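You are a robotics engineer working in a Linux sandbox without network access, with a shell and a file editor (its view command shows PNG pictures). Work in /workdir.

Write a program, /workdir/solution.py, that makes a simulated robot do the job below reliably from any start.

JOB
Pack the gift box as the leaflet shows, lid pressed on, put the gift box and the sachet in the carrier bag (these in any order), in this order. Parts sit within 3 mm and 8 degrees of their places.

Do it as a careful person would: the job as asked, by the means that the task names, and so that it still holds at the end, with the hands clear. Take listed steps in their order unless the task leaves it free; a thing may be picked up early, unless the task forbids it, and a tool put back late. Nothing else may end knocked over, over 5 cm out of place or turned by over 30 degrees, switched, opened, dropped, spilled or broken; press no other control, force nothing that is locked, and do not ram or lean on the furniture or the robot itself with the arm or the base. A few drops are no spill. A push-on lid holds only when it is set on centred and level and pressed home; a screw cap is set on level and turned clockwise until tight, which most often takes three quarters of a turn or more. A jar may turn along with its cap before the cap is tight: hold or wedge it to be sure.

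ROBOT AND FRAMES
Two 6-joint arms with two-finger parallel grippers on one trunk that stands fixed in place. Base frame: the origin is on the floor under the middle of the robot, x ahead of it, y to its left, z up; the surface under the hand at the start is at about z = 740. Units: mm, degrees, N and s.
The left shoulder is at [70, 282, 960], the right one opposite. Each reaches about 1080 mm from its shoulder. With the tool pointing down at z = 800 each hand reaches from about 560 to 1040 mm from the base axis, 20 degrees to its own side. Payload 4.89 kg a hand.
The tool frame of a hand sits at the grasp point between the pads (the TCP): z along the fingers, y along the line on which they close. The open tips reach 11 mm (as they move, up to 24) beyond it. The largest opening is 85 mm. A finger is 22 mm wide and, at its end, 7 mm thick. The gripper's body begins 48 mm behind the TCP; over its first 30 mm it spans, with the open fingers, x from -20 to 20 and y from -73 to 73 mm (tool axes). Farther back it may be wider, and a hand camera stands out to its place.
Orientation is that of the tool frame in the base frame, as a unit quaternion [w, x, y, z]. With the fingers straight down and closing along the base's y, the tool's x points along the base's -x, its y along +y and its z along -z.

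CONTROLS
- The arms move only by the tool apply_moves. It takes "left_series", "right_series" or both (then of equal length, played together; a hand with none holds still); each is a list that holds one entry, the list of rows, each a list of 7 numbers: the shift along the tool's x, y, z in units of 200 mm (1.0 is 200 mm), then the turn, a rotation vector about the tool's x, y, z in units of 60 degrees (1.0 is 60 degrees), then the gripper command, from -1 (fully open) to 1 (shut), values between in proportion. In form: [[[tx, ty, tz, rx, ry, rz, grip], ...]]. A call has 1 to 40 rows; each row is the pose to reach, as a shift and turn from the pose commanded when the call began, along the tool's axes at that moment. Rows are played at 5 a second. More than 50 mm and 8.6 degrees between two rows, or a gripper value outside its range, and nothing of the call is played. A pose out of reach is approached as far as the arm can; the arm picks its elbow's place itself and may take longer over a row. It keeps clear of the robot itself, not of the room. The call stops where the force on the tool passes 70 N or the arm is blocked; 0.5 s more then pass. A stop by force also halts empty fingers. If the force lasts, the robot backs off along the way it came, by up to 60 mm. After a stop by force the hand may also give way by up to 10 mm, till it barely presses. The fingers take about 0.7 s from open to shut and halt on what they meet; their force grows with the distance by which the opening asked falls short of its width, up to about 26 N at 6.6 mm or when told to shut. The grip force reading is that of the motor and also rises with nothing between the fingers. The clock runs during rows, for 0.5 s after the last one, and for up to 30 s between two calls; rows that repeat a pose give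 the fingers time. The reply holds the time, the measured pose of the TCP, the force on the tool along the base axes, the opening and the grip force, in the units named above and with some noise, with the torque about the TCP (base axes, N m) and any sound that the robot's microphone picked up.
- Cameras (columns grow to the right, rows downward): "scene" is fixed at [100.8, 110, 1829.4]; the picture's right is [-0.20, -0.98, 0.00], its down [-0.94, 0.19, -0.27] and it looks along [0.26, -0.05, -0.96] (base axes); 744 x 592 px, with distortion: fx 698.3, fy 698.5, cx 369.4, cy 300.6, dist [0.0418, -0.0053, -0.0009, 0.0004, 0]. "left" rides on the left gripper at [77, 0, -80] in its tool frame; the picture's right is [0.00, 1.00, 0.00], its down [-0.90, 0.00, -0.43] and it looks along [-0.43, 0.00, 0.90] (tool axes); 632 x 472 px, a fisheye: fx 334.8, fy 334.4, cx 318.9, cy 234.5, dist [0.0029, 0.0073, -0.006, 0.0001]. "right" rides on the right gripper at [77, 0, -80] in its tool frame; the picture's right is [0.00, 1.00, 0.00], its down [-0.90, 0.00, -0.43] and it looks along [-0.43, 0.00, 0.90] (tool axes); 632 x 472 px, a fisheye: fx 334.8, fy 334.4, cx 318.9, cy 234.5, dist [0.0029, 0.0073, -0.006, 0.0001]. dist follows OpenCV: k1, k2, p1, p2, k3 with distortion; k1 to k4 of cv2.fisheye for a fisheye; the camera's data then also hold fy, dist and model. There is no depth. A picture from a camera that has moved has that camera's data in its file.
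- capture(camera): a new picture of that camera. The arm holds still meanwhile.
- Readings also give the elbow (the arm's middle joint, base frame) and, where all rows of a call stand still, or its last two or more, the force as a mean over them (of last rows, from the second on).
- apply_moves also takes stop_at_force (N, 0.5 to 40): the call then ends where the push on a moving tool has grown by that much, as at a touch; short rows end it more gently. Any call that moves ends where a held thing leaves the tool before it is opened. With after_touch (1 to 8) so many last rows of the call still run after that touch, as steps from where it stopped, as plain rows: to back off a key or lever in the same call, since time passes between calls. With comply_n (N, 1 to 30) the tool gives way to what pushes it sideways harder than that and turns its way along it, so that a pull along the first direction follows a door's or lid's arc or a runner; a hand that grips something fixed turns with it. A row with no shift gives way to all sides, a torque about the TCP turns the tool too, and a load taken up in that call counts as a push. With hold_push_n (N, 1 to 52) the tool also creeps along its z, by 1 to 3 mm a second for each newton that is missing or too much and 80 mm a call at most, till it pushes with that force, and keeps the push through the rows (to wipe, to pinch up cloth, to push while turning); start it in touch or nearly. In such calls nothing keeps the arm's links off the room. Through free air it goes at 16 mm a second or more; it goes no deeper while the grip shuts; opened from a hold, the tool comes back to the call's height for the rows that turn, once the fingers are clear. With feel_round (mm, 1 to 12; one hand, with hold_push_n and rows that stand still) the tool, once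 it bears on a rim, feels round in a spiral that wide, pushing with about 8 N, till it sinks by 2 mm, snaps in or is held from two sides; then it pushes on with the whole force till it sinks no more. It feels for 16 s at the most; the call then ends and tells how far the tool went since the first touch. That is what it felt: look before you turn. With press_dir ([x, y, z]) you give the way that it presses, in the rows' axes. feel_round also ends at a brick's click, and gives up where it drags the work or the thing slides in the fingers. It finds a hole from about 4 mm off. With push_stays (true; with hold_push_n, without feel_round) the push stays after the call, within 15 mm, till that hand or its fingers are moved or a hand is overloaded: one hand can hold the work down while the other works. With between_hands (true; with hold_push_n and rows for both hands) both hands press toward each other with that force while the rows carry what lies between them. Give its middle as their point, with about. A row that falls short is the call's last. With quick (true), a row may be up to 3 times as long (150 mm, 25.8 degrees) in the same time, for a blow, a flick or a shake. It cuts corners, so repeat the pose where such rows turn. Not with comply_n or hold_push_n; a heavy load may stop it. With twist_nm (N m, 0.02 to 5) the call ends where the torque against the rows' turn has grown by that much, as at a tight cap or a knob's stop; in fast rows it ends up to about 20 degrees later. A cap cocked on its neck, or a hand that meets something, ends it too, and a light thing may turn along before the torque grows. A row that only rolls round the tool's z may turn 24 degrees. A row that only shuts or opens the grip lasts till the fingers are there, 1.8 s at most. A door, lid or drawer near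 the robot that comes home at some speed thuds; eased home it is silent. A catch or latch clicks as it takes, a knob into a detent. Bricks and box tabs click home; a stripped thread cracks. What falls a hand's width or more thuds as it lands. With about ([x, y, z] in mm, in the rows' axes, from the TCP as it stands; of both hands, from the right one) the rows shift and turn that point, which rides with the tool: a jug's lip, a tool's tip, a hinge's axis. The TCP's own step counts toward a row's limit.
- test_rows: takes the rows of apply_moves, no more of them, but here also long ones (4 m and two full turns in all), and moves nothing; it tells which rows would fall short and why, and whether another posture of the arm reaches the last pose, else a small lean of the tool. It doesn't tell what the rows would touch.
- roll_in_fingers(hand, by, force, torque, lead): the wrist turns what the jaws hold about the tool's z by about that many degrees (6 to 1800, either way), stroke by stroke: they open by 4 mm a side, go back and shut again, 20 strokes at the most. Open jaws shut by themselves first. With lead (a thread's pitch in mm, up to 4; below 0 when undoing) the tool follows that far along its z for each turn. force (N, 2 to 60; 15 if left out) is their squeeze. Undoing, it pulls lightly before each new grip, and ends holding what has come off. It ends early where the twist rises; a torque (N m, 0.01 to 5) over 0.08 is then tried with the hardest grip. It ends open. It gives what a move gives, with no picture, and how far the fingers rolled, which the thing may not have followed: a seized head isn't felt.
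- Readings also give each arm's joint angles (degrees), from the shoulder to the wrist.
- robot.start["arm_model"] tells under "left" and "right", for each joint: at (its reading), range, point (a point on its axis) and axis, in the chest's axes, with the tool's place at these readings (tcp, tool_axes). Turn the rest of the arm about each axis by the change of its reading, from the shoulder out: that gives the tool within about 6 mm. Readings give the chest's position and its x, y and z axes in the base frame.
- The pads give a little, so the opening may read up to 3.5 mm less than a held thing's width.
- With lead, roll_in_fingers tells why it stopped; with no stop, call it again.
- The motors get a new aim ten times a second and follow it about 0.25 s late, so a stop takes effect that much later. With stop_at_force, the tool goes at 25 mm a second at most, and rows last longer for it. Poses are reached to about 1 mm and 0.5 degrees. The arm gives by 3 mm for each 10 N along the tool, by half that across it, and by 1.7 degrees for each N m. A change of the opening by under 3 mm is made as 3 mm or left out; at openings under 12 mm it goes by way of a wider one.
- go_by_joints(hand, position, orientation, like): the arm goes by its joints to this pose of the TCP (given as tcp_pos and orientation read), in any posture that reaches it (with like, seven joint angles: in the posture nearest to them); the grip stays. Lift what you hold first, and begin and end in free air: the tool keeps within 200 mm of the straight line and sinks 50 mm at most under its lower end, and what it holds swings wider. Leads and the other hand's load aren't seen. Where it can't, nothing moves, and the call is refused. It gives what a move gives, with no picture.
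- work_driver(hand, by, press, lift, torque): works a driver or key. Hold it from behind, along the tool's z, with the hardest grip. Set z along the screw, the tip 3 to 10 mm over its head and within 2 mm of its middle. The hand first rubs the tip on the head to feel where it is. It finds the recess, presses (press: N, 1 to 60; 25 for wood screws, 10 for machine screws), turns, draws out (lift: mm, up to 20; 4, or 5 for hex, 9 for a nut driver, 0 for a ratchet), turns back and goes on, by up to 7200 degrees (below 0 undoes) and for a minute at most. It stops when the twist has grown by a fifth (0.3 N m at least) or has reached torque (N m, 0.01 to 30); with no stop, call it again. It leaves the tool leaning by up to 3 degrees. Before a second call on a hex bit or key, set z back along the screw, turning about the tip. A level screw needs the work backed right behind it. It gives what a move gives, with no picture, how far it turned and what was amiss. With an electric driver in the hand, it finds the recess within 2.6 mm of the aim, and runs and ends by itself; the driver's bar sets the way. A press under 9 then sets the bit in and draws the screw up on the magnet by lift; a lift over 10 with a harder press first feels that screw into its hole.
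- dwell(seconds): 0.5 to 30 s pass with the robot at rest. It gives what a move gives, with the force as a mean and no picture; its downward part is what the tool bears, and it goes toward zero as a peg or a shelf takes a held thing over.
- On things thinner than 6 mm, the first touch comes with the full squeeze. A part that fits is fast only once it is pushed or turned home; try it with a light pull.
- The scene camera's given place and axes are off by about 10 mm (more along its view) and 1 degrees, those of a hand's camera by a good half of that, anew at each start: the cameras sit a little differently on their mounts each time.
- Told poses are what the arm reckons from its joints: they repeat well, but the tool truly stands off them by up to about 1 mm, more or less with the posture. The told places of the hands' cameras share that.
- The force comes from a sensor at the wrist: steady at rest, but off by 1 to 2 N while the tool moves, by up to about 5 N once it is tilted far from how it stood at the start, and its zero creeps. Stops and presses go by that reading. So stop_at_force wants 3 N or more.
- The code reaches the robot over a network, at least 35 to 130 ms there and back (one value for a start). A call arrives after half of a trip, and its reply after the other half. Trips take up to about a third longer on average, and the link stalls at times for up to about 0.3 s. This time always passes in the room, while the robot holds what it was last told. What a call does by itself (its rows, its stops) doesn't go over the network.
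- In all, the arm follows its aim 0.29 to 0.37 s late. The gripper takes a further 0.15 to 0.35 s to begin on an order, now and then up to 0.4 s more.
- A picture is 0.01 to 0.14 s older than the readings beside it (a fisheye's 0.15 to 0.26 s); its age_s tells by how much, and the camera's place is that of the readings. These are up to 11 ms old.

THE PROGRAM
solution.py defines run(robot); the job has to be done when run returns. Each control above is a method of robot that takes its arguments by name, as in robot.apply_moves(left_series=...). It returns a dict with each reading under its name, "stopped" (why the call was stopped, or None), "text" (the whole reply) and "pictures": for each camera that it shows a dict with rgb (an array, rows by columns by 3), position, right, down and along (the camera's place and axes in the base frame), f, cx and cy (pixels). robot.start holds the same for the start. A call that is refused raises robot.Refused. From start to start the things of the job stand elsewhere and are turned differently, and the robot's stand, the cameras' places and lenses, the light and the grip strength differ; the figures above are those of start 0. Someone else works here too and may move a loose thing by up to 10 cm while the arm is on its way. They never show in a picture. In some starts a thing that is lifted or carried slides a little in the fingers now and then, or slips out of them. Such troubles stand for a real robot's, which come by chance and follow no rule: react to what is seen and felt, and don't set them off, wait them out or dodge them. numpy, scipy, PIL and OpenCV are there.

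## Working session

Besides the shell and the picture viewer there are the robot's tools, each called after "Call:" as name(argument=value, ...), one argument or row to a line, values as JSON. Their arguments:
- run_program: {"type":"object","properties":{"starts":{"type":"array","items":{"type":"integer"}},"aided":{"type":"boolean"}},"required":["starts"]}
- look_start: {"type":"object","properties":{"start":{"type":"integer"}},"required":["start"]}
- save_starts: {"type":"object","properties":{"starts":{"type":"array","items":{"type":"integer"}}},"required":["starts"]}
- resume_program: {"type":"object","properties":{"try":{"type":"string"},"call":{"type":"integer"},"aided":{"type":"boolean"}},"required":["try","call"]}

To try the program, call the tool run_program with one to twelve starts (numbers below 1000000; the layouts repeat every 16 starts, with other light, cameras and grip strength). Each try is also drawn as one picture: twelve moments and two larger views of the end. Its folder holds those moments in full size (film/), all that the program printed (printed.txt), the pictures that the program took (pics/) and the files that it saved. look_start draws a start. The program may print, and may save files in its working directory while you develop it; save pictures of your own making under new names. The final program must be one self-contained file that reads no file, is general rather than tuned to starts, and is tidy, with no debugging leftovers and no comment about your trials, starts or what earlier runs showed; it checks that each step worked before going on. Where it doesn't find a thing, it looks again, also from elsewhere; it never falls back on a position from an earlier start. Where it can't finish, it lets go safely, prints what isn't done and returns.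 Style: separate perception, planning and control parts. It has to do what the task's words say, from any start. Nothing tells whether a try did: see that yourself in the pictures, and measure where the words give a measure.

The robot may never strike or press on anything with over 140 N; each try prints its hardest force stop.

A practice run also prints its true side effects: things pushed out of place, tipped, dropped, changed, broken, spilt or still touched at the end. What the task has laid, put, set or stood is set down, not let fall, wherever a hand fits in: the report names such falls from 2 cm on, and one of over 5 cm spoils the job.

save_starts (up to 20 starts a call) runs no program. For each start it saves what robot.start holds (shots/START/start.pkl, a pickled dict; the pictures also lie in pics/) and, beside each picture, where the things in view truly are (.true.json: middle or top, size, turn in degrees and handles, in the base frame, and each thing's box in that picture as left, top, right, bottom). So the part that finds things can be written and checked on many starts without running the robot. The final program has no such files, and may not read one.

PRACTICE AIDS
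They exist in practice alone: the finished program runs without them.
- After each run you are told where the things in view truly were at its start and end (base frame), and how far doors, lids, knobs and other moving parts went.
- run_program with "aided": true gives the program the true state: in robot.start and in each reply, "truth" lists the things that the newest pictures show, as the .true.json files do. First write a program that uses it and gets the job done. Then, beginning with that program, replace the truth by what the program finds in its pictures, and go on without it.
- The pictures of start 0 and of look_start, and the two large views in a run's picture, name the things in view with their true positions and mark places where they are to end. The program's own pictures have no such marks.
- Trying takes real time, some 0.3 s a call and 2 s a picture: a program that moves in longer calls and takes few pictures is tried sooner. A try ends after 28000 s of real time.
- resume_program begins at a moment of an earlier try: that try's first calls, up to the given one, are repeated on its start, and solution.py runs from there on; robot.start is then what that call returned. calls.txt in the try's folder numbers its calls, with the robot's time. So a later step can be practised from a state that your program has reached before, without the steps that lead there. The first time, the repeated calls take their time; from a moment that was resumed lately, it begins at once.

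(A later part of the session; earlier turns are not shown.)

```bash
cd /workdir; sed -n 1300,1760p dev/final_v1.py
```

```text
def leaning_grasps(point, yaw, width, opening, depths, **more):
    """Grasps from all sides round one closing line, to stand up or turn what has toppled."""
    leans = [sign * lean for lean in (30, 45, 60, 90, 120, 135, 150) for sign in (1, -1)] + [180]
    return [grasp_at(point, yaw, width, opening, width - 5, min(width + 12, opening), lean, depth, scrape=1.5, **more)
            for lean in leans for depth in depths]


def endwise_grasp(yaw):
    """A grasp of a lying pot or soap by its two ends, for where its sides are crowded."""
    return grasp_at((0, 0, 0), 0, 40, 56, 35, 52, depth=4, frame=turn(Z, yaw) @ turn(X, 90) @ turn(Y, 90), cost=2.0)


def tag_pinch(x, z, lean, **more):
    """A grasp of the standing tag by its faces, from above or over one of its upper corners."""
    return grasp_at((x, 0, z), 0, 2, 16, 0, 12.5, lean, blind=True, **more)


def edge_grasp(yaw, lean, height):
    """A light grasp of the lying tag by its side edges; one corner of each pad reaches round, at some height."""
    sine, cosine = np.sin(np.radians(lean)), np.cos(np.radians(lean))
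    point = (0, np.sign(lean * yaw) * (11 * abs(cosine) - 3), height - 11 * abs(sine) * np.sign(round(cosine, 3)))
    return grasp_at(point, yaw, 34, 46, 31, 42, lean, force=3.5, scrape=4.5, cost=1.0)


def upending_grasps(name, **more):
    """Grasps of a long thing from its four sides.

    Those that lean to its front end stand it on its back end, and from there lay it down on any side.
    Those near its ends serve where its middle is crowded.
    """
    length, width, height = SHAPES[name].size
    sides = [(0, width, height), (180, width, height), (90, height, width), (-90, height, width)]
    spots = [(0, 45, 0.2), (0, 0, 0.0), (length / 2 - 10, 0, 6.0), (10 - length / 2, 0, 6.0)]
    return [grasp_at((x, 0, max(up / 2 - 11, 6)), 0, across, across + 16, across - 3, across + 12, lean, 7,
                     frame=turn(X, roll), cost=cost, **more)
            for roll, across, up in sides for x, lean, cost in spots if roll or lean or x]


POTS = ("face cream", "clay mask", "night cream")
# The grasps that fit the room at a thing's final place. The card lid bears only a light squeeze.
SEATING_GRASPS = {name: [grasp_at((0, 0, 6.5), 0, 34, 52, 29, 44)] for name in POTS} | {
    "insert": [grasp_at((-2.75, 0, -1), yaw, 9.5, 28, 0, 24) for yaw in (90, -90)],
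    "soap": [grasp_at((0, 0, 6.5), 0, 32, 50, 27, 42)],
    "tag": ([tag_pinch(0, 12, 0), tag_pinch(9, 14.5, 40, cost=3.0), tag_pinch(-9, 14.5, -40, cost=3.0)]
            + [edge_grasp(90, lean, 16) for lean in (35, 45, -35, -45)]),
    "lid": [grasp_at((-10, 0, 2), 0, 58, 72, 55.2, 68, force=5.5)],
    "box": [grasp_at((x, 0, -6), 0, 58, 76, 54.5, 68, force=7.0, scrape=1.5, cost=abs(x) / 10) for x in (0, 32, -32)],
    "shut box": [grasp_at((0, 0, 3.5), 0, 58, 76, 54.5, 65, force=7.0),
                 grasp_at((0, 0, 7), 0, 51, 69, 47.5, 58, frame=turn(X, 90), force=7.0, cost=2.0)],
    "sachet": [grasp_at((0, 0, 30.5), 0, 2.5, 34, 0, 13, blind=True)],
}
OTHER_GRASPS = {name: leaning_grasps((0, 0, 0), 0, 34, 52, [5]) + [endwise_grasp(0)] for name in POTS} | {
    "soap": (leaning_grasps((0, 0, 0), 0, 32, 48, [4, -4]) + leaning_grasps((0, 0, 0), 90, 16, 32, [4])
             + [grasp_at((0, 0, 6.5), 90, 16, 32, 11, 28), endwise_grasp(0), endwise_grasp(90)]),
    "tag": [edge_grasp(90, sign * lean, 0) for lean in (60, 90, 120) for sign in (1, -1)],
    "insert": upending_grasps("insert"),
    "lid": upending_grasps("lid", force=5.5),
    "sachet": leaning_grasps((0, 0, -26), 90, 71, WIDEST, [6], force=4.0, give=14.0, blind=True),
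}


@dataclass
class Hold:
    """A pose of a thing at which one hand has room for one grasp."""
    T: np.ndarray
    cost: float
    out_of_reach: bool = False


@dataclass
class Transfer:
    """One carry of a thing from hold to hold; it is final if it ends at the thing's goal."""
    side: str
    grasp: Grasp
    holds: tuple
    cost: float
    final: bool

    @property
    def start(self):
        return self.holds[0].T

    @property
    def end(self):
        return self.holds[1].T


def links(start, end, extra=0.0, final=False):
    """The carries between two sets of holds."""
    pairs = {key: (start[key], end[key]) for key in start if key in end}
    return [Transfer(*key, (a, b), a.cost + b.cost + extra, final)
            for key, (a, b) in pairs.items() if not (a.out_of_reach or b.out_of_reach)]


def cheapest(transfers):
    return min((transfer.cost for transfer in transfers), default=np.inf)


HOVER = 75.0
SAFE_HEIGHT = 880.0
# How far a carried thing may slide down in the fingers and still be held.
SLIDE = 25.0


class Planner:
    """Finds routes, viewpoints and carries in the world as it is known."""

    def __init__(self, world):
        self.world = world

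    def parking(self, side):
        if side == "left":
            return tool_down((270, 690, 1080))
        wall = self.world.side_wall
        return tool_down((310, -330 if wall is None else min(wall + 230, -300), 1070))

    def obstacles(self, side, but=()):
        other = "right" if side == "left" else "left"
        return self.world.fixtures() + self.world.blocks(but) + arm_blocks(other, self.parking(other))

    def routes(self, side, start, end, opening, load):
        """Free ways from pose to pose, the shortest first: to some height, across, and on to the end."""
        blocks, skin = self.obstacles(side), skin_of(load)
        tight = min(8, *(clearance(side, T, opening, blocks, skin) for T in (start, end))) - 1
        lowest = max(min(start[2, 3], end[2, 3]), 0 if load else SAFE_HEIGHT)
        heights = [lowest + rise for rise in (0, 20, 45, 75, 110, 150, 200, 250) if not rise or lowest + rise < 1100]
        middle = self.world.beside_mat(0, -40) if "mat" in self.world.poses else np.array([420.0, 0, 0])
        detours = [[], [middle - 40 * X], [middle + 60 * X]]

        def free(stops, need, sag=0.0):
            path = path_through(side, stops, 35)
            return all(clearance(side, shift(z=-sag) @ T, opening, blocks, skin) >= need for T in path)

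        margins = [(18, SLIDE * bool(load)), (tight, 0), (min(tight, 3), 0)]
        for (wanted, sag), detour, height in itertools.product(dict.fromkeys(margins), detours, heights):
            up, down = (at_height(T, height if detour else max(height, T[2, 3])) for T in (start, end))
            halfway = path_through(side, [up, down], 45)
            across = [up, *(pose(point + height * Z, halfway[len(halfway) // 2][:3, :3]) for point in detour), down]
            if (all(free(stops, min(tight, wanted)) for stops in ([start, up], [down, end])) and free(across, wanted)
                    and (not sag or free(across, 3, sag))):
                yield [start, *across, end]

    def viewpoint(self, side, target, yaw, pitch, distance, load):
        """A free pose from which the camera sees the target, or None."""
        blocks, skin = self.obstacles(side), skin_of(load)
        for farther, swing in itertools.product((0, 40, 90), (0, 20, -20)):
            T = tool_down((0, 0, 0), yaw + swing, pitch)
            T[:3, 3] = target - carry(T, CAMERA_MOUNT[:3, 3] + (distance + farther) * unit([-0.3, 0, 0.95]))
            if T[2, 3] > 850 and clearance(side, T, WIDEST, blocks, skin) > 18:
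                return T
        return None

    def grip_room(self, side, T, grasp, blocks, above=40.0):
        """The clearance for coming to a tool pose, shutting there, and lifting."""
        room, T = np.inf, shift(z=grasp.scrape) @ T
        hover = T @ shift(z=-HOVER)
        approach = [T, T @ shift(z=-30), hover, at_height(hover, max(hover[2, 3], SAFE_HEIGHT))]
        lifting = [T, shift(z=above) @ T]
        for A, opening in [(A, grasp.opening) for A in approach] + [(A, grasp.width) for A in lifting]:
            if room > 0:
                room = min(room, clearance(side, A, opening, blocks))
        return room

    def holds(self, poses, grasps, but, above=40.0, dislike=lambda side, grasp, tool: 0.0):
        """For each hand and grasp, the best of some equal poses of a thing."""
        found = {}
        for side in SIDES:
            blocks = self.obstacles(side, but)
            for T, grasp in itertools.product(poses, grasps):
                tool = T @ grasp.T
                lean = angle(tool[:3, 2], -Z)
                arm = posture(side, tool) if lean < 63 and abs(tool[2, 1]) < 0.4 else None
                if arm is None:
                    continue
                crossing = max(0.0, -SIDES[side] * tool[1, 3] - 100)
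                cost = (grasp.cost / 2 + (lean / 45) ** 2 + (arm.roll / 160) ** 4 + abs(arm.roll) / 400
                        + (crossing / 250) ** 2 + dislike(side, grasp, tool))
                best = found[side, grasp].cost if (side, grasp) in found else np.inf
                if cost < best:
                    room = self.grip_room(side, tool, grasp, blocks, above)
                    cost += (max(0.0, 12 - room) / 8) ** 2
                    if room > 1.5 and cost < best:
                        found[side, grasp] = Hold(T, cost)
        return found

    def grasps(self, name):
        shut = name == "box" and "lid" in self.world.packed
        return SEATING_GRASPS["shut box" if shut else name] + OTHER_GRASPS.get(name, [])

    def resting_holds(self, name, T, toward=()):
        """Holds of a thing where it rests; best those that need little turning on the way to some other holds."""
        def turning(side, grasp, tool):
            return apart(tool, toward[side, grasp].T @ grasp.T)[1] / 240 if (side, grasp) in toward else 0.0

        poses = [T @ S for S in self.world.shapes[name].symmetries]
        return self.holds(poses, self.grasps(name), [name], dislike=turning)

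    def seat_holds(self, name):
        """Holds at a part's place in the box; best with the camera high up and over the empty end."""
        box = self.world.where("box")
        poses = [box @ flip @ PLACES[name] for flip in self.world.shapes["box"].symmetries]
        if name != "insert":
            poses.append(poses[0] @ turn(Z, 180))
        camera_side = box[:3, 0] * (name not in ("insert", "lid")) + 3 * Z

        def dislike(side, grasp, tool):
            over_parts = tool[:3, 2] @ box[:3, 0] > 0.3
            return np.inf if over_parts else -0.5 * tool[:3, 0] @ camera_side

        return self.holds(poses, SEATING_GRASPS[name], [name, "box"], 90, dislike)

    def bag_holds(self, name, place, above):
        """Holds at a place in the bag; with the box, the camera has room only over the bag's longer end."""
        bag = self.world.where("bag")

        def dislike(side, grasp, tool):
            return np.inf if tool[:3, 0] @ bag[:3, 0] < -0.5 else 0.0

        rolls = (0, -90) if name == "box" else (0,)
        poses = [bag @ place @ flip @ turn(X, roll) for flip in self.world.shapes[name].symmetries for roll in rolls]
        return self.holds(poses, self.grasps(name)[:len(rolls)], [name, "bag"], above, dislike)

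    def free_places(self, name, T):
        """A few places on the mat, with the most room round them, for a thing that is turned as in some pose."""
        world, shape = self.world, self.world.shapes[name]
        T = shift(*-T[:2, 3], -shape.lowest(T)) @ T
        grid = np.array([world.beside_mat(x, y, MAT_TOP) for x in range(-120, 121, 15) for y in range(-240, 241, 15)])
        skins = grid[:, None] + carry(T, skin_of(shape.solids))
        room = np.min([part.distance(skins).min(axis=1) for part in world.blocks(but=[name])], axis=0)
        merit = np.minimum(room, 70) - 0.1 * np.linalg.norm(grid[:, :2] - (450, 0), axis=1)
        merit[np.minimum(room, world.on_mat(skins).min(axis=1)) < 10] = -np.inf
        places = []
        while len(places) < 3 and np.isfinite(merit.max()):
            places.append(shift(*grid[merit.argmax()]) @ T)
            merit[np.linalg.norm(grid - grid[merit.argmax()], axis=1) < 70] = -np.inf
        return places

    def stages(self, name, start):
        """Holds at free places, with the thing upright, turned by a right angle, or the way up that it starts."""
        shape = self.world.shapes[name]
        rests = shape.rests[:2] + [(up, period) for up, period in shape.rests[2:]
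                                   if any(hold.T[2, :3] @ up > 0.9 for hold in start.values())]
        return [self.resting_holds(name, T) for up, period in rests
                for yaw in range(0, (360 if abs(up[2]) < 0.9 else period) or 1, 45)
                for T in self.free_places(name, turn(Z, yaw) @ raising(up))]

    def relays(self, name, start, goal):
        """The first carries of the ways from some holds to others that set the thing down on the mat in between."""
        stages = self.stages(name, start) if start and goal else []
        if name == "tag":
            stages = [{key: hold for key, hold in stage.items() if abs(hold.T[2, 1]) > 0.5} for stage in stages]
        to_go = [cheapest(links(stage, goal)) for stage in stages]
        for _ in range(2):
            to_go = [min(to_go[k], *(cheapest(links(stage, other, 4 + cost)) for other, cost in zip(stages, to_go)))
                     for k, stage in enumerate(stages)]
        return [transfer for stage, cost in zip(stages, to_go) if np.isfinite(cost)
                for transfer in links(start, stage, cost)]

    def freedom(self, name, goal, other, T=None):
        """Grows with the useful holds for a thing and at its goal if another thing is at some pose, or away."""
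        known = self.world.poses
        self.world.poses = {key: value for key, value in (known | {other: T}).items() if value is not None}
        try:
            start = self.resting_holds(name, known[name])
            return np.sqrt(len(start)) + np.sqrt(sum(key in start or not key[1].blind for key in goal())) if start else 0
        finally:
            self.world.poses = known

    def clearings(self, name, goal):
        """For the box and for what crowds a thing, carries to free places; best those that give it most freedom."""
        poses, found = self.world.poses, {}
        now = self.freedom(name, goal, name, poses[name])
        for other in [other for other in SEATING_GRASPS if other in poses and other != name]:
            if other == "box" or self.freedom(name, goal, other) > now:
                start = self.resting_holds(other, poses[other])
                stages = [stage for stage in self.stages(other, start) if links(start, stage)]
                gains = [self.freedom(name, goal, other, next(iter(stage.values())).T) - now for stage in stages]
                found[other] = [transfer for stage, gain in zip(stages, gains) if gain > 0
                                for transfer in links(start, stage, -5 * gain)]
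        return found

    def rough_transfers(self, name):
        """Carries to a free spot with the fingers straight down, for a small, firm thing that lies askew."""
        T, shape, grasps = self.world.poses[name], self.world.shapes[name], []
        for yaw, rise in itertools.product(range(0, 360, 15), (-2, 3, 8)):
            width, least = np.ptp(carry(T, shape.corners) @ turn(Z, yaw)[:3, 1]), shape.size.min()
            grasps.append(grasp_at(T[:3, 3] + rise * Z, yaw, width, width + 12, least - 5, width + 12, frame=inverse(T),
                                   give=width - least + 6, cost=(width + 2 * rise) / 4))
        return links(self.holds([T], grasps, [name]), self.holds(self.free_places(name, T), grasps, [name]))

    def drag(self, name):
        """A way to slide a thing clear by a press on its top: the hand, the tool's pose there, and the shift.

        A tall thing is pressed behind its middle, or it would tip over.
        """
        T, shape, others = self.world.where(name), self.world.shapes[name], self.world.blocks(but=[name])
        skin = carry(T, skin_of(shape.solids))
        longest = heading(T[:3, np.argmax(shape.size * np.linalg.norm(T[:2, :3], axis=0))])

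        def merit(way):
            rooms = [min(part.distance(skin + share * way).min() for part in others) for share in (0.3, 0.6, 1)]
            return np.minimum(rooms, 25).sum() + 0.1 * self.world.on_mat(T[:3, 3] + way)

        step, spots = (45, (0.4, 0, -0.4)) if np.ptp(skin[:, 2]) < 10 else (90, (0.4,))
        ways = sorted((50 * turn(Z, longest + bearing)[:3, 0] for bearing in range(0, 360, step)), key=merit)[::-1]
        sides = sorted(SIDES, key=lambda side: -SIDES[side] * T[1, 3])
        for room, way, behind, yaw, side in itertools.product((3, 1), ways[:3], spots, (90, -90, 0, 180), sides):
            spot = T[:3, 3] + behind * ((skin - T[:3, 3]) @ unit(way)).min() * unit(way)
            tool = tool_down((*spot[:2], skin[:, 2].max() + tip_reach(0)), longest + yaw)
            blocks = self.obstacles(side, [name])
            if all(clearance(side, shift(*share * way + 3 * Z) @ tool, 0, blocks) > room for share in (0, 0.5, 1)):
                return side, tool, way
        raise Trouble(f"there is no way to slide the {name} clear")


# ======================================================================================
# Control
# ======================================================================================

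def as_rows(base, poses, grip):
    """Rows for apply_moves or test_rows; the turns run on smoothly past half a turn."""
    rows, last = [], np.zeros(3)
    for T in poses:
        relative = inverse(base) @ T
        turning = rotation_vector(relative)
        last = min((turning, turning - 360 * unit(turning)), key=lambda v: np.linalg.norm(v - last))
        rows.append([*map(float, relative[:3, 3] / 200), *map(float, last / 60), grip])
    return rows


def grip_for(opening):
    return float(np.clip(1 - 2 * opening / WIDEST, -1, 1))


def readings_of(reply):
    return {key: value for key, value in reply.items() if key != "pictures"}


class Hand:
    """One arm with its gripper and its camera; both hands share the newest readings."""

    def __init__(self, robot, side, readings):
        self.robot, self.side, self.readings = robot, side, readings
        self.camera = Camera()
        self.asked = self.opening
        self.laden = False

    @property
    def T(self):
        w, x, y, z = self.readings[self.side + "_orientation"]
        return pose(self.readings[self.side + "_tcp_pos"], Rotation.from_quat([x, y, z, w]).as_matrix())

    @property
    def opening(self):
        return float(self.readings[self.side + "_opening"])

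    @property
    def squeeze(self):
        """The grip force on something between the fingers."""
        return float(self.readings[self.side + "_gripper_force"]) * (self.opening > 0.8)

    def gripping(self):
        return self.squeeze > 2.5

    def _send(self, rows, **options):
        """Plays rows; returns why they were stopped, if they were."""
        try:
            reply = self.robot.apply_moves(**{self.side + "_series": [rows]}, **options)
        except self.robot.Refused as refusal:
            raise Trouble(f"a move was refused: {refusal}") from refusal
        self.readings.update(readings_of(reply))
        self.readings["snapped"] |= "snap" in reply["text"]
        return reply["stopped"] or ""

    def _stand(self, rows, **options):
        self._send([[0.0] * 6 + [grip_for(self.asked)]] * rows, **options)

    def _play(self, poses, **options):
        """Goes through some poses; True if a force stopped the hand."""
        for _ in range(len(poses) + 5):
            base, count = self.T, 1
            while count < min(40, len(poses)) and apart(base, poses[count])[1] < 150:
                count += 1
            stopped = self._send(as_rows(base, poses[:count], grip_for(self.asked)), **options)
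            if "left the tool" in stopped:
                if self.laden and not self.tighten(3.0):
                    raise Trouble("what the hand held has slipped out")
                count = int(np.argmin([sum(apart(self.T, T)) for T in poses[:count]]))
            elif stopped:
                return True
            elif apart(self.T, poses[count - 1])[0] > 12:
                break
            poses = poses[count:]
            if not poses:
                return False
        raise Trouble("the arm fell short of its aim")

    def in_reach(self, path):
        rows = as_rows(self.T, path, grip_for(self.asked))
        try:
            reply = self.robot.test_rows(**{self.side + "_series": [rows[::-(len(rows) // 40 + 1)][::-1]]})
        except self.robot.Refused:
            return False
        return "every row is in reach" in reply["text"]

    def follow(self, path):
        """Moves through free air."""
        if self._play(path + path[-1:]):
            raise Trouble("the arm met something on its way")

    def glide(self, T, step=20.0):
        self.follow(path_through(self.side, [self.T, T], step))

    def feel(self, T, force, step=2.0):
        """Goes slowly to T, or till something pushes back with that force; returns the way left."""
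        start = self.T
        between, degrees = orientation_path(start, T)
        count = int(np.ceil(max(apart(start, T)[0] / step, degrees / 3, 1)))
        line = [pose(start[:3, 3] + s * (T - start)[:3, 3], between(s)) for s in np.arange(1, count + 1) / count]
        self._play(line + [T], stop_at_force=force)
        return apart(self.T, T)[0]

    def feel_round(self):
        """Slides what bears on a rim round in a small spiral till it sinks in."""
        self._stand(4, hold_push_n=6, feel_round=4)

    def press(self, force):
        """Pushes along the fingers for a moment."""
        self._stand(10, hold_push_n=force)

    def slide(self, way, force):
        """Goes sideways and keeps up a push along the fingers."""
        self._play(eased(self.T, shift(*way) @ self.T, 4), hold_push_n=force)

    def fingers(self, opening):
        """Sets the opening, and waits till the fingers are there or have closed on something."""
        closing, rows = opening < self.opening, 2 * (opening != self.asked)
        self.asked, self.laden = opening, False
        for _ in range(3):
            if rows:
                self._stand(rows)
            if abs(self.opening - opening) < 3 or closing and self.gripping():
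                return
            rows = 3

    def tighten(self, force):
        """Closes a little further if the grip is weaker than that; True if something is held."""
        for _ in range(2):
            if self.squeeze < force and self.asked > 0:
                self.fingers(max(self.asked - 3, 0))
        self.laden = self.gripping()
        return self.laden

    def look(self):
        picture = self.robot.capture(camera=self.side)["pictures"][self.side]
        return View(picture, self.camera, self.T[:3, 3], self.opening)


@dataclass
class Load:
```

```bash
cd /workdir; sed -n 1760,2100p dev/final_v1.py
```

```text
class Load:
    """What the working hand holds, with its pose in the tool frame."""
    name: str
    grasp: Grasp
    T: np.ndarray


CLEAR_OF_BAG = 1010.0


class Skills:
    """Looking, taking and putting down with one hand at a time, while the other is parked."""

    def __init__(self, robot, world):
        self.readings = readings_of(robot.start) | {"snapped": False}
        self.hands = {side: Hand(robot, side, self.readings) for side in SIDES}
        self.hand = self.hands["left"]
        self.world, self.planner = world, Planner(world)
        self.load = None

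    # ---- Moving

    def leave_start(self):
        """Brings both hands down, clear of the shelf, and out to their sides."""
        for side, hand in self.hands.items():
            x, y, _ = hand.T[:3, 3]
            hand.follow(path_through(side, [hand.T, tool_down((min(x, 360), y, 1060)), self.planner.parking(side)], 45))

    def load_blocks(self, tool=np.eye(4)):
        load = self.load
        return [solid.moved(tool @ load.T) for solid in self.world.shapes[load.name].solids] if load else []

    def travel(self, T):
        hand = self.hand
        routes = self.planner.routes(hand.side, hand.T, T, hand.opening, self.load_blocks())
        for stops in itertools.islice(routes, 8):
            path = path_through(hand.side, stops, 32 if self.load else 45)
            if hand.in_reach(path):
                hand.follow(path)
                self.check_load()
                return
        raise NoWay(f"there is no free way for the {hand.side} hand")

    def travel_to_any(self, poses, room):
        """Goes to the first of some poses that has so much room and a free way; returns it."""
        hand = self.hand
        blocks, skin = self.planner.obstacles(hand.side), skin_of(self.load_blocks())
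        for T in poses:
            if clearance(hand.side, T, hand.opening, blocks, skin) > room:
                with contextlib.suppress(NoWay):
                    self.travel(T)
                    return T
        raise NoWay(f"there is no free way for the {hand.side} hand")

    def reaches(self, T):
        """Whether the robot itself finds that the working hand can come down to a pose."""
        above = shift(z=90) @ T
        return self.hand.in_reach(path_through(self.hand.side, [self.hand.T, above, T], 60))

    def park(self):
        self.travel(self.planner.parking(self.hand.side))

    def use(self, side):
        if side != self.hand.side:
            self.park()
            self.hand = self.hands[side]

    def leave_bag(self):
        """Rises straight up between the handles; empty fingers shut, so as not to catch them."""
        if not self.load:
            self.hand.fingers(0)
        self.hand.glide(at_height(self.hand.T, CLEAR_OF_BAG), 15)

    def back_off(self):
        """After trouble: notes whether the load is still there, and draws the hand out of contact."""
        hand, world = self.hand, self.world
        if self.load and not self.holding():
            world.last_seen[self.load.name] = hand.T @ self.load.T
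            self.load = None
        if not self.load and hand.gripping():
            hand.fingers(hand.opening + 10)
        if hand.T[2, 3] < SAFE_HEIGHT:
            hand.feel(shift(z=32) @ hand.T if self.load else hand.T @ shift(z=-32), 8, 5)
        if hand.T[2, 3] < CLEAR_OF_BAG and world.over_bag(hand.T[:3, 3]):
            self.leave_bag()

    # ---- Looking

    def look_from(self, sights):
        """Views of targets, given with yaw, pitch and distance, as far as the hand has room."""
        views = []
        for sight in sights:
            T = self.planner.viewpoint(self.hand.side, *sight, self.load_blocks())
            if T is not None:
                with contextlib.suppress(NoWay):
                    self.travel(T)
                    views.append(self.look())
        return views

    def look(self):
        view = self.hand.look()
        view.load = self.load_blocks(view.tool)
        return view

    def look_aside(self, target, tool):
        """One view of a target from across the direction of a tool pose."""
        yaw, now = lean_and_yaw(tool)[1], lean_and_yaw(self.hand.T)[1]
        for swing, pitch in itertools.product((90, 55), (-15, 15)):
            for side_yaw in sorted((wrap(yaw + swing), wrap(yaw - swing)), key=lambda a: abs(a - now)):
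                views = self.look_from([(target, side_yaw, pitch, 200)])
                if views:
                    return views
        return []

    def measure(self, name, views):
        """Makes a thing's pose exact from some views, if the last of them still shows it there."""
        if not self.world.refit(name, views) or self.world.gone(name, views[-1]):
            self.lose(name)

    def lose(self, name):
        self.world.forget(name)
        raise Trouble(f"the {name} is not where it was")

    def measure_load(self, view):
        """Sees how the load sits between the fingers; False if it is not made out."""
        load = self.load
        if load.grasp.blind:
            return False
        view.load = []
        fit = fit_held(view, self.world.shapes[load.name], load.T)
        if fit.support > 0.4:
            load.T = inverse(view.tool) @ fit.T
        view.load = self.load_blocks(view.tool)
        return fit.support > 0.4

    # ---- Taking and putting down

    def holding(self):
        grasp = self.load.grasp
        return self.hand.gripping() and grasp.width - grasp.give < self.hand.opening < grasp.width + 4

    def check_load(self):
        if self.load and not (self.hand.tighten(3.0) and self.holding()):
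            raise Trouble(f"the {self.load.name} is not in the hand")

    def pick(self, name, transfer):
        world, grasp = self.world, transfer.grasp
        world.poses[name] = transfer.start
        self.use(transfer.side)
        hand = self.hand
        views = self.look_aside(transfer.start[:3, 3], transfer.start @ grasp.T)
        if views:
            self.measure(name, views)
        hand.fingers(grasp.opening)
        for move, distance in ((self.travel, HOVER), (hand.glide, 30)):
            move(world.poses[name] @ grasp.T @ shift(z=-distance))
            views.append(self.look())
            self.measure(name, views)
            blocks = self.planner.obstacles(hand.side, [name])
            if self.planner.grip_room(hand.side, world.poses[name] @ grasp.T, grasp, blocks) < 0:
                raise Trouble(f"there is no room to take the {name} this way")
        if hand.feel(world.poses[name] @ grasp.T, 6, 4) > 3.5:
            raise Trouble(f"the fingers met something on their way round the {name}")
        hand.fingers(grasp.squeeze)
        hand.tighten(grasp.force)
        wanted = inverse(grasp.T)
        error = pose_error(inverse(hand.T) @ world.poses[name], wanted) * (1, 0, 1, 0, 1, 0)
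        self.load = Load(name, grasp, nudged(wanted, error))
        world.forget(name)
        if not self.holding():
            self.load = None
            hand.fingers(grasp.opening)
            raise Trouble(f"the fingers did not get hold of the {name}")
        hand.glide(shift(z=25) @ hand.T, 10)
        self.check_load()

    def let_go(self, retreat=55.0):
        """Opens the fingers and draws back along them."""
        hand, load = self.hand, self.load
        self.load = None
        self.world.last_seen[load.name] = hand.T @ load.T
        hand.fingers(load.grasp.release)
        hand.glide(hand.T @ shift(z=-retreat), 12)

    def press_down(self, point, forces):
        """Presses on a point with the shut finger tips, harder till it snaps; returns how high it stayed."""
        hand = self.hand
        homes = [tool_down(point + tip_reach(0) * Z, yaw) for yaw in (lean_and_yaw(hand.T)[1], 0, 90, -90)]
        home = shift(z=-30) @ self.travel_to_any([shift(z=30) @ T for T in homes], 5)
        hand.fingers(0)
        hand.glide(shift(z=16) @ home)
        hand.feel(shift(z=-3) @ home, 4)
        for force in forces:
            if force == forces[0] or not self.readings["snapped"]:
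                hand.press(force)
        height = hand.T[2, 3] - home[2, 3]
        hand.glide(shift(z=50) @ home)
        return height

    def drag(self, name):
        """Slides a thing clear under the shut finger tips; where it then lies has to be seen anew."""
        side, tool, way = self.planner.drag(name)
        self.use(side)
        hand, world = self.hand, self.world
        hand.fingers(0)
        self.travel(shift(z=30) @ tool)
        hand.feel(shift(z=-42) @ tool, 3, 4)
        hand.slide(way, 3)
        hand.glide(shift(*way[:2], 30) @ tool, 10)
        world.poses[name] = shift(*way) @ world.poses[name]
        world.forget(name)

    def set_down(self, place):
        """Stands the load on a free place of the mat."""
        hand, name = self.hand, self.load.name
        self.travel(shift(z=SLIDE + 8) @ place @ inverse(self.load.T))
        doubt = 0 if self.measure_load(self.look()) else SLIDE
        hand.glide(shift(z=10 + doubt) @ place @ inverse(self.load.T))
        if hand.feel(shift(z=-15) @ place @ inverse(self.load.T), 3.5) > 25 + doubt:
            raise Trouble(f"something is in the way of the {name}")
        self.let_go()
        self.world.poses[name] = place


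# ======================================================================================
# The job
# ======================================================================================

LOOSE_THINGS = ["box", "insert", "lid", "sachet", "clay mask", "night cream", "soap", "face cream", "tag"]
# How far a part sinks from the first rim that it could meet, and how far short of its place it may be felt to stop.
SINKING = collections.defaultdict(lambda: (24.0, 8.0), insert=(14.0, 2.5), lid=(34.0, 4.5))
# Where a part is aimed at, try after try, along and across the box.
AIMS = collections.defaultdict(
    lambda: [(0, 0), (0, 0), (-1.1, 0), (1.1, 0)],
    tag=[(0, 0), (-1.1, 0), (1.1, 0), (0, 0), (0, 1.6), (0, -1.6), (0, 3.2), (0, -3.2), (2.4, 0), (-2.4, 0),
         (0, 4.8), (0, -4.8)])
BAG_FLOOR, BAG_END, ABOVE_BAG = -62.0, 116.5, 190.0
IN_BAG = {"box": shift(-19, 0, BAG_FLOOR + 25.5), "sachet": shift(96, 0, BAG_FLOOR + 47.5) @ turn(Z, 90)}
# Views of the whole table: the spot looked at, from the mat's middle, and the hand's yaw and pitch.
TABLE_SIGHTS = [(0, -130, -90, 15), (0, 40, -90, 10), (20, 230, -90, 10), (40, 220, 0, -5), (0, -60, 0, 0),
                (40, 150, 80, 5)]
# Views of the bag: how far to its left the hand looks, its yaw and pitch, and the distance. The last one looks into it.
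BAG_SIGHTS = [(0, 90, 25, 330), (60, 90, 30, 300), (40, -90, -5, 330)]
# Each new look for something comes from another side, by so many degrees.
SWINGS = (0, 25, -50, 0, -25, 50)
# A fit or a plan that has nothing to go on ends in one of the latter two.
SETBACKS = (Trouble, ValueError, LookupError)
MOST_TROUBLES = 12


class Job:
    """The steps of the job in their order; each is checked, and tried again after trouble."""

    def __init__(self, robot):
        self.world = World()
        self.skills = Skills(robot, self.world)
        self.planner = self.skills.planner
        self.calibrated, self.doubted, self.bagged = set(), set(), {}
        self.surveyed = self.pressed = False
        self.bag_inside = None
        self.failures = collections.Counter()
        self.first_swings = itertools.cycle(SWINGS)

    def steps_left(self):
        steps = {} if self.surveyed else {"find the things": self.survey}
        steps |= {f"pack the {name}": functools.partial(self.pack, name)
                  for name in PLACES if name not in self.world.packed}
        steps |= {} if self.pressed else {"press the lid on": self.press_lid}
        return steps | {f"put the {name} into the bag": functools.partial(self.bag, name)
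                        for name in IN_BAG if name not in self.bagged}

    def run(self):
        troubles, unsure = collections.Counter(), False
        while self.steps_left():
            title, step = next(iter(self.steps_left().items()))
            if troubles[title] >= MOST_TROUBLES:
                break
            try:
                if unsure:
                    self.recover(troubles[title])
                else:
                    step()
                unsure = False
            except SETBACKS as trouble:
                print(f"Trying to {title}: {trouble}.")
                troubles[title] += 1
                unsure = True
        self.withdraw()
        print("Not done: " + ", ".join(self.steps_left()) if self.steps_left() else "The job is done.")

    def withdraw(self):
        """Puts down what is still held and takes the hands clear."""
        skills = self.skills
        with contextlib.suppress(*SETBACKS):
            skills.back_off()
            if skills.load:
                self.put_aside()
        with contextlib.suppress(*SETBACKS):
            if skills.load:
                skills.hand.feel(at_height(skills.hand.T, TABLE_TOP), 3.5, 5)
                skills.let_go()
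        with contextlib.suppress(*SETBACKS):
            skills.park()

    # ---- Finding the things

    def survey(self):
        world, skills = self.world, self.skills
        if "left" not in self.calibrated:
            skills.leave_start()
            views, swing = [], next(self.first_swings)
            for y in (330, 190, 50, -90):
                skills.travel(tool_down((360, y, 1000 + abs(swing)), -90 + swing / 2, 15))
                views.append(skills.look())
            balance_colours(skills.hand.camera, views, [(250, 600), (-100, 350)])
            world.find_mat(views)
            views += skills.look_from([(world.beside_mat(30, -110, MAT_TOP), -90 + swing / 2, 15, 330)])
            for name in ("box", "insert"):
                if not world.find(name, views, world.areas()):
                    raise Trouble(f"the {name} is not in view")
            self.calibrate("left", views)
            world.refit_mat(views)
            self.find_leaflet()
            self.look_over_table(0)
        self.calibrate("right")
        self.find_bag()
        self.surveyed = True
        if self.missing():
            self.look_over_table(25)

    def calibrate(self, side, views=()):
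        """Learns where a hand's camera truly sits, from five sides of the box and the insert."""
        world, skills, sign = self.world, self.skills, SIDES[side]
        if side in self.calibrated:
            return
        skills.use(side)
        names = ["insert", "box"]
        middle = np.mean([world.where(name)[:3, 3] for name in names], axis=0)
        sights = [(-50, 0, 80, 10, 240), (0, 60, 0, 15, 210), (0, -60, 0, -20, 260), (30, 0, -85, -10, 190),
                  (-70, 0, -85, 15, 290)]
        around = skills.look_from([(middle + (x, y, 0), yaw * sign, pitch, far) for x, y, yaw, pitch, far in sights])
```

```bash
cd /workdir; sed -n 2100,2396p dev/final_v1.py
```

```text
        around = skills.look_from([(middle + (x, y, 0), yaw * sign, pitch, far) for x, y, yaw, pitch, far in sights])
        camera = skills.hand.camera
        if len(around) < 4:
            raise Trouble("there is no room to look at the box from all sides")
        balance_colours(camera, around, [(c - 150, c + 150) for c in world.beside_mat(0, 0)[:2]])
        level = [SHAPES[name].resting(Z, heading(world.poses[name][:3, 0]), (*world.poses[name][:2, 3], MAT_TOP))
                 for name in names]
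        poses = calibrate(camera, around, [(SHAPES[name], T) for name, T in zip(names, level)], views)
        if not poses:
            raise Trouble("the pictures of the box and the insert do not agree")
        world.poses.update(zip(names, poses))
        camera.margin = 2.0
        self.calibrated.add(side)

    def find_leaflet(self):
        """The leaflet is in the hands' way and tells where the wall is; unseen, it is taken to be near."""
        world, skills = self.world, self.skills
        views = []
        for y in (-100, 60):
            with contextlib.suppress(NoWay):
                skills.travel(pose(world.beside_mat(30, y, 1000)) @ turn(Y, -35) @ tool_down((0, 0, 0), -90, 10))
                views.append(skills.look())
        if views:
            starts = [world.leaflet_at(x, y) for x in range(190, 320, 40) for y in range(-320, 90, 40)]
            world.fit_fixture("leaflet", views, starts)

    def find_bag(self):
        """Measures the bag; returns how it looks inside."""
        world, skills = self.world, self.skills
        skills.use("right")
        guess = world.poses.get("bag", world.last_seen.get("bag", pose(world.beside_mat(15, -430))))
        target = np.array([*guess[:2, 3], TABLE_TOP + 80])
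        views = skills.look_from([(target + (0, aside, 0), *sight) for aside, *sight in BAG_SIGHTS])
        stayed = "bag" in world.poses and world.refit("bag", views)
        if not (stayed or world.find("bag", views, world.areas(target)[1:2])):
            self.seek_bag(views)
        if world.poses["bag"][1, 0] < 0:
            world.poses["bag"] = world.poses["bag"] @ turn(Z, 180)
        if world.side_wall is None:
            world.side_wall = world.poses["bag"][1, 3] - 262
        return inside_of_bag(views[-1], world.poses["bag"])

    def seek_bag(self, views):
        """Looks along all of the table for the bag."""
        world = self.world
        sights = [(world.beside_mat(0, y, TABLE_TOP + 80), yaw, 15, 380) for y in (-520, -340, -100) for yaw in (45, 0)]
        if not world.find("bag", views + self.skills.look_from(sights), world.areas()[-1:]):
            raise Trouble("the bag is not in view")

    def missing(self):
        held = [self.skills.load.name] if self.skills.load else []
        known = (*self.world.poses, *self.world.packed, *self.bagged, *held)
        return [name for name in LOOSE_THINGS if name not in known]

    def look_close(self, swing):
        """Views from three sides of the places where missing things were last."""
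        places = [self.world.likely_place(name) for name in self.missing()]
        sights = [(np.array([*place[:2], MAT_TOP]), yaw + swing, pitch, 230) for place in places if place is not None
                  for yaw, pitch in ((-80, 10), (0, -10), (80, 10))]
        return self.skills.look_from(sights[:6])

    def look_over_table(self, swing):
        """Checks each thing's place and searches for those that are gone, with both hands if need be."""
        world, skills = self.world, self.skills
        sights = [(world.beside_mat(x, y, MAT_TOP), yaw + swing, pitch, 310) for x, y, yaw, pitch in TABLE_SIGHTS]
        views = []
        for side in sorted(self.calibrated, key=lambda side: side != skills.hand.side):
            skills.use(side)
            views += skills.look_from(sights)
            if self.surveyed:
                views += self.look_close(swing)
            self.review(views)
            if not self.missing():
                break

    def review(self, views):
        """Brings what is known into line with new views."""
        world = self.world
        part = next((name for name in PLACES if name not in world.packed), None)
        if part in self.missing() and "box" in world.poses and world.seated(part, views):
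            return
        for name in LOOSE_THINGS:
            if name in world.poses and world.in_view(name, views) and not world.refit(name, views):
                world.forget(name)
            world.tell_way_up(name, views)
        for name in self.missing():
            world.find(name, views, world.areas(world.likely_place(name)))
        for name in self.missing():
            world.find_again(name, views)

    def recover(self, count):
        """After trouble: frees the hand and finds out anew where things are."""
        world, skills = self.world, self.skills
        skills.back_off()
        swing = SWINGS[(count - 1) % len(SWINGS)]
        if skills.load and self.missing():
            views = self.look_close(swing)
            if all([world.find(name, views, world.areas(world.likely_place(name))[:2]) for name in self.missing()]):
                return
        if skills.load:
            self.put_aside()
        if self.pressed:
            self.check_fall_into_bag()
        if "left" in self.calibrated and self.steps_left():
            self.look_over_table(swing)

    def check_fall_into_bag(self):
        """A thing that slipped over the bag is in it if the bag now looks different inside."""
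        world = self.world
        for name in self.missing():
            if name in world.last_seen and world.over_bag(world.last_seen[name][:3, 3]):
                if differs(self.find_bag(), self.bag_inside):
                    self.bagged[name] = inverse(world.poses["bag"]) @ world.last_seen[name]

    # ---- Carrying

    def held(self):
        skills = self.skills
        return {(skills.hand.side, skills.load.grasp): Hold(skills.hand.T @ skills.load.T, 0.0)}

    def bring(self, name, goal):
        """Takes a thing and, if need be, sets it down on the way; returns the carry that ends at the goal."""
        world, skills = self.world, self.skills
        for _ in range(6):
            ends = goal()
            start = self.held() if skills.load else self.planner.resting_holds(name, world.where(name), toward=ends)
            transfer = self.choose(name, start, ends)
            if not transfer:
                self.make_room(name, goal)
                continue
            self.take(name, transfer)
            if transfer.final:
                return transfer
            skills.set_down(transfer.end)
        raise Trouble(f"there is no way to bring the {name} to its place")

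    def take(self, name, transfer):
        if not self.skills.load:
            self.failures[name, transfer.side, transfer.grasp] += 1
            self.skills.pick(name, transfer)
            self.failures[name, transfer.side, transfer.grasp] -= 1

    def choose(self, name, start, goal):
        """The best first carry from some holds to others, straight there if it can be."""
        return (self.in_reach(name, links(start, goal, final=True))
                or self.in_reach(name, self.planner.relays(name, start, goal)))

    def in_reach(self, name, transfers):
        """The best of some carries that the robot itself finds in reach, or None."""
        skills = self.skills

        def dislike(transfer):
            return (transfer.cost + 0.3 * (transfer.side != skills.hand.side)
                    + 1.2 * self.failures[name, transfer.side, transfer.grasp])

        for transfer in sorted(transfers, key=dislike)[:40]:
            for hold in transfer.holds[bool(skills.load):]:
                if not any(hold.out_of_reach for hold in transfer.holds):
                    skills.use(transfer.side)
                    hold.out_of_reach = not skills.reaches(hold.T @ transfer.grasp.T)
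            if not any(hold.out_of_reach for hold in transfer.holds):
                return transfer
        return None

    def make_room(self, name, goal):
        """Moves what crowds the named thing most, or the box, to a free place; failing that, uses rougher means."""
        world, planner, skills = self.world, self.planner, self.skills
        if skills.load:
            return self.put_aside()
        perched = world.shapes[name].lowest(world.poses[name]) > MAT_TOP + 15
        stuck = perched or not planner.resting_holds(name, world.poses[name])
        rough = stuck and name in (*POTS, "soap") and self.in_reach(name, planner.rough_transfers(name))
        clearings = {} if rough or perched else planner.clearings(name, goal)
        for other in sorted(clearings, key=lambda other: cheapest(clearings[other])):
            transfer = self.in_reach(other, clearings[other])
            if transfer:
                self.take(other, transfer)
                return skills.set_down(transfer.end)
        if rough:
            self.take(name, rough)
            skills.set_down(rough.end)
            world.forget(name)
        elif stuck or name in PLACES:
            skills.drag(name if stuck else "box")
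        raise Trouble(f"there was no room to take the {name}")

    def put_aside(self):
        name, start = self.skills.load.name, self.held()
        stages = self.planner.stages(name, start)
        transfer = self.in_reach(name, [transfer for stage in stages for transfer in links(start, stage)])
        if not transfer:
            raise Trouble(f"there is no free place for the {name}")
        self.skills.set_down(transfer.end)

    # ---- Packing

    def pack(self, name):
        world, skills = self.world, self.skills
        transfer = self.bring(name, lambda: self.planner.seat_holds(name))
        skills.readings["snapped"] = False
        self.lower_into_box(name, inverse(world.poses["box"]) @ transfer.end)
        skills.let_go(30 if name == "lid" else 55)
        skills.hand.fingers(70)
        if not world.seated(name, [skills.look()], felt=True):
            raise Trouble(f"the {name} is not seen in its place")

    def lower_into_box(self, name, place):
        """Aims the load by sight and lowers it by feel; where it meets a rim, feels for the way in."""
        world, skills, hand = self.world, self.skills, self.skills.hand
        sinking, tolerance = SINKING[name]

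        def aim(x, y, z):
            return world.poses["box"] @ shift(x, y, z) @ place @ inverse(skills.load.T)

        def off_place():
            return (hand.T @ skills.load.T - world.poses["box"] @ place)[:3, 3]

        toward_robot = -np.sign(world.poses["box"][0, 1])
        looks = [(75 * toward_robot, 36), (40 * toward_robot, 14)] if name == "lid" else [(0, 55), (0, 6)]
        for x, y in AIMS[name]:
            views = []
            for aside, above in [] if name == "tag" and (x or y) else looks:
                (hand.glide if views else skills.travel)(aim(0, aside, sinking + above))
                views.append(skills.look())
                if not (skills.measure_load(views[-1]) or skills.load.grasp.blind or name in self.doubted):
                    self.doubted.add(name)
                    raise Trouble(f"the {name} is not made out in the hand")
                skills.measure("box", views)
            for _ in range(2):
                hand.glide(aim(x, y, sinking + (8 if name == "lid" else 3)), 15)
            hand.feel(aim(x, y, -4), 4.5)
            if off_place()[2] > tolerance and name != "tag":
                hand.feel_round()
            skills.check_load()
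            if off_place()[2] < tolerance:
                world.poses["box"] = shift(*off_place()[:2] * (name != "tag")) @ world.poses["box"]
                return
            hand.glide(shift(z=sinking + 6 - off_place()[2]) @ hand.T, 10)
        raise Trouble(f"the {name} does not go into its place")

    def press_lid(self):
        world, skills = self.world, self.skills
        box = world.where("box")
        if apart(skills.hand.T, box)[0] > 150:
            skills.use("left" if box[1, 3] > 0 else "right")
            skills.measure("box", skills.look_from([(box[:3, 3], yaw, 10, 220) for yaw in (-60, 30)]) + [skills.look()])
        height = skills.press_down(carry(world.poses["box"], 25.5 * Z), (8, 12, 17, 23))
        if height > 3 or not skills.readings["snapped"] and height > 1:
            world.unpack_lid(height)
            raise Trouble("the lid does not go home")
        self.pressed = True

    # ---- Bagging

    def bag(self, name):
        world, skills = self.world, self.skills
        if not skills.load:
            self.bag_inside = self.find_bag()
        transfer = self.bring(name, lambda: self.planner.bag_holds(name, IN_BAG[name], ABOVE_BAG))
        place = inverse(world.poses["bag"]) @ transfer.end
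        self.lower_into_bag(name, place)
        self.bagged[name] = inverse(world.poses["bag"]) @ skills.hand.T @ skills.load.T
        skills.let_go(32)
        skills.leave_bag()

    def lower_into_bag(self, name, place):
        """Checks that the bag is still there and lowers the load by feel; the sachet goes where the box leaves room."""
        world, skills, hand = self.world, self.skills, self.skills.hand

        def aim(x, z):
            return shift(z=z) @ world.poses["bag"] @ shift(x - place[0, 3]) @ place @ inverse(skills.load.T)

        lookouts = [shift(-90, 240 - 20 * k) @ aim(0, 110 + 30 * k) for k in range(5)] + [shift(-110) @ aim(0, 265)]
        skills.travel_to_any(lookouts, 12)
        view = skills.look()
        skills.measure_load(view)
        if world.gone("bag", view):
            skills.lose("bag")
        spots = [(place[0, 3], SLIDE)]
        if name == "sachet":
            box = float(np.clip(self.bagged["box"][0, 3], -21, 21))
            gap = float(np.clip((box - np.copysign(95 + BAG_END, box)) / 2, -97, 97))
            spots = [(gap, SLIDE + 8), (0.8 * gap, SLIDE + SHAPES["shut box"].size[2])]
        for x, tolerance in spots:
            skills.travel(aim(x, ABOVE_BAG))
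            skills.measure_load(skills.look())
            hand.glide(aim(x, ABOVE_BAG))
            short = hand.feel(aim(x, -6), 3.5, 4) - 6
            skills.check_load()
            if short < tolerance:
                return
            hand.glide(aim(x, ABOVE_BAG), 10)
        raise Trouble(f"the {name} met something on its way into the bag")


def run(robot):
    Job(robot).run()
```

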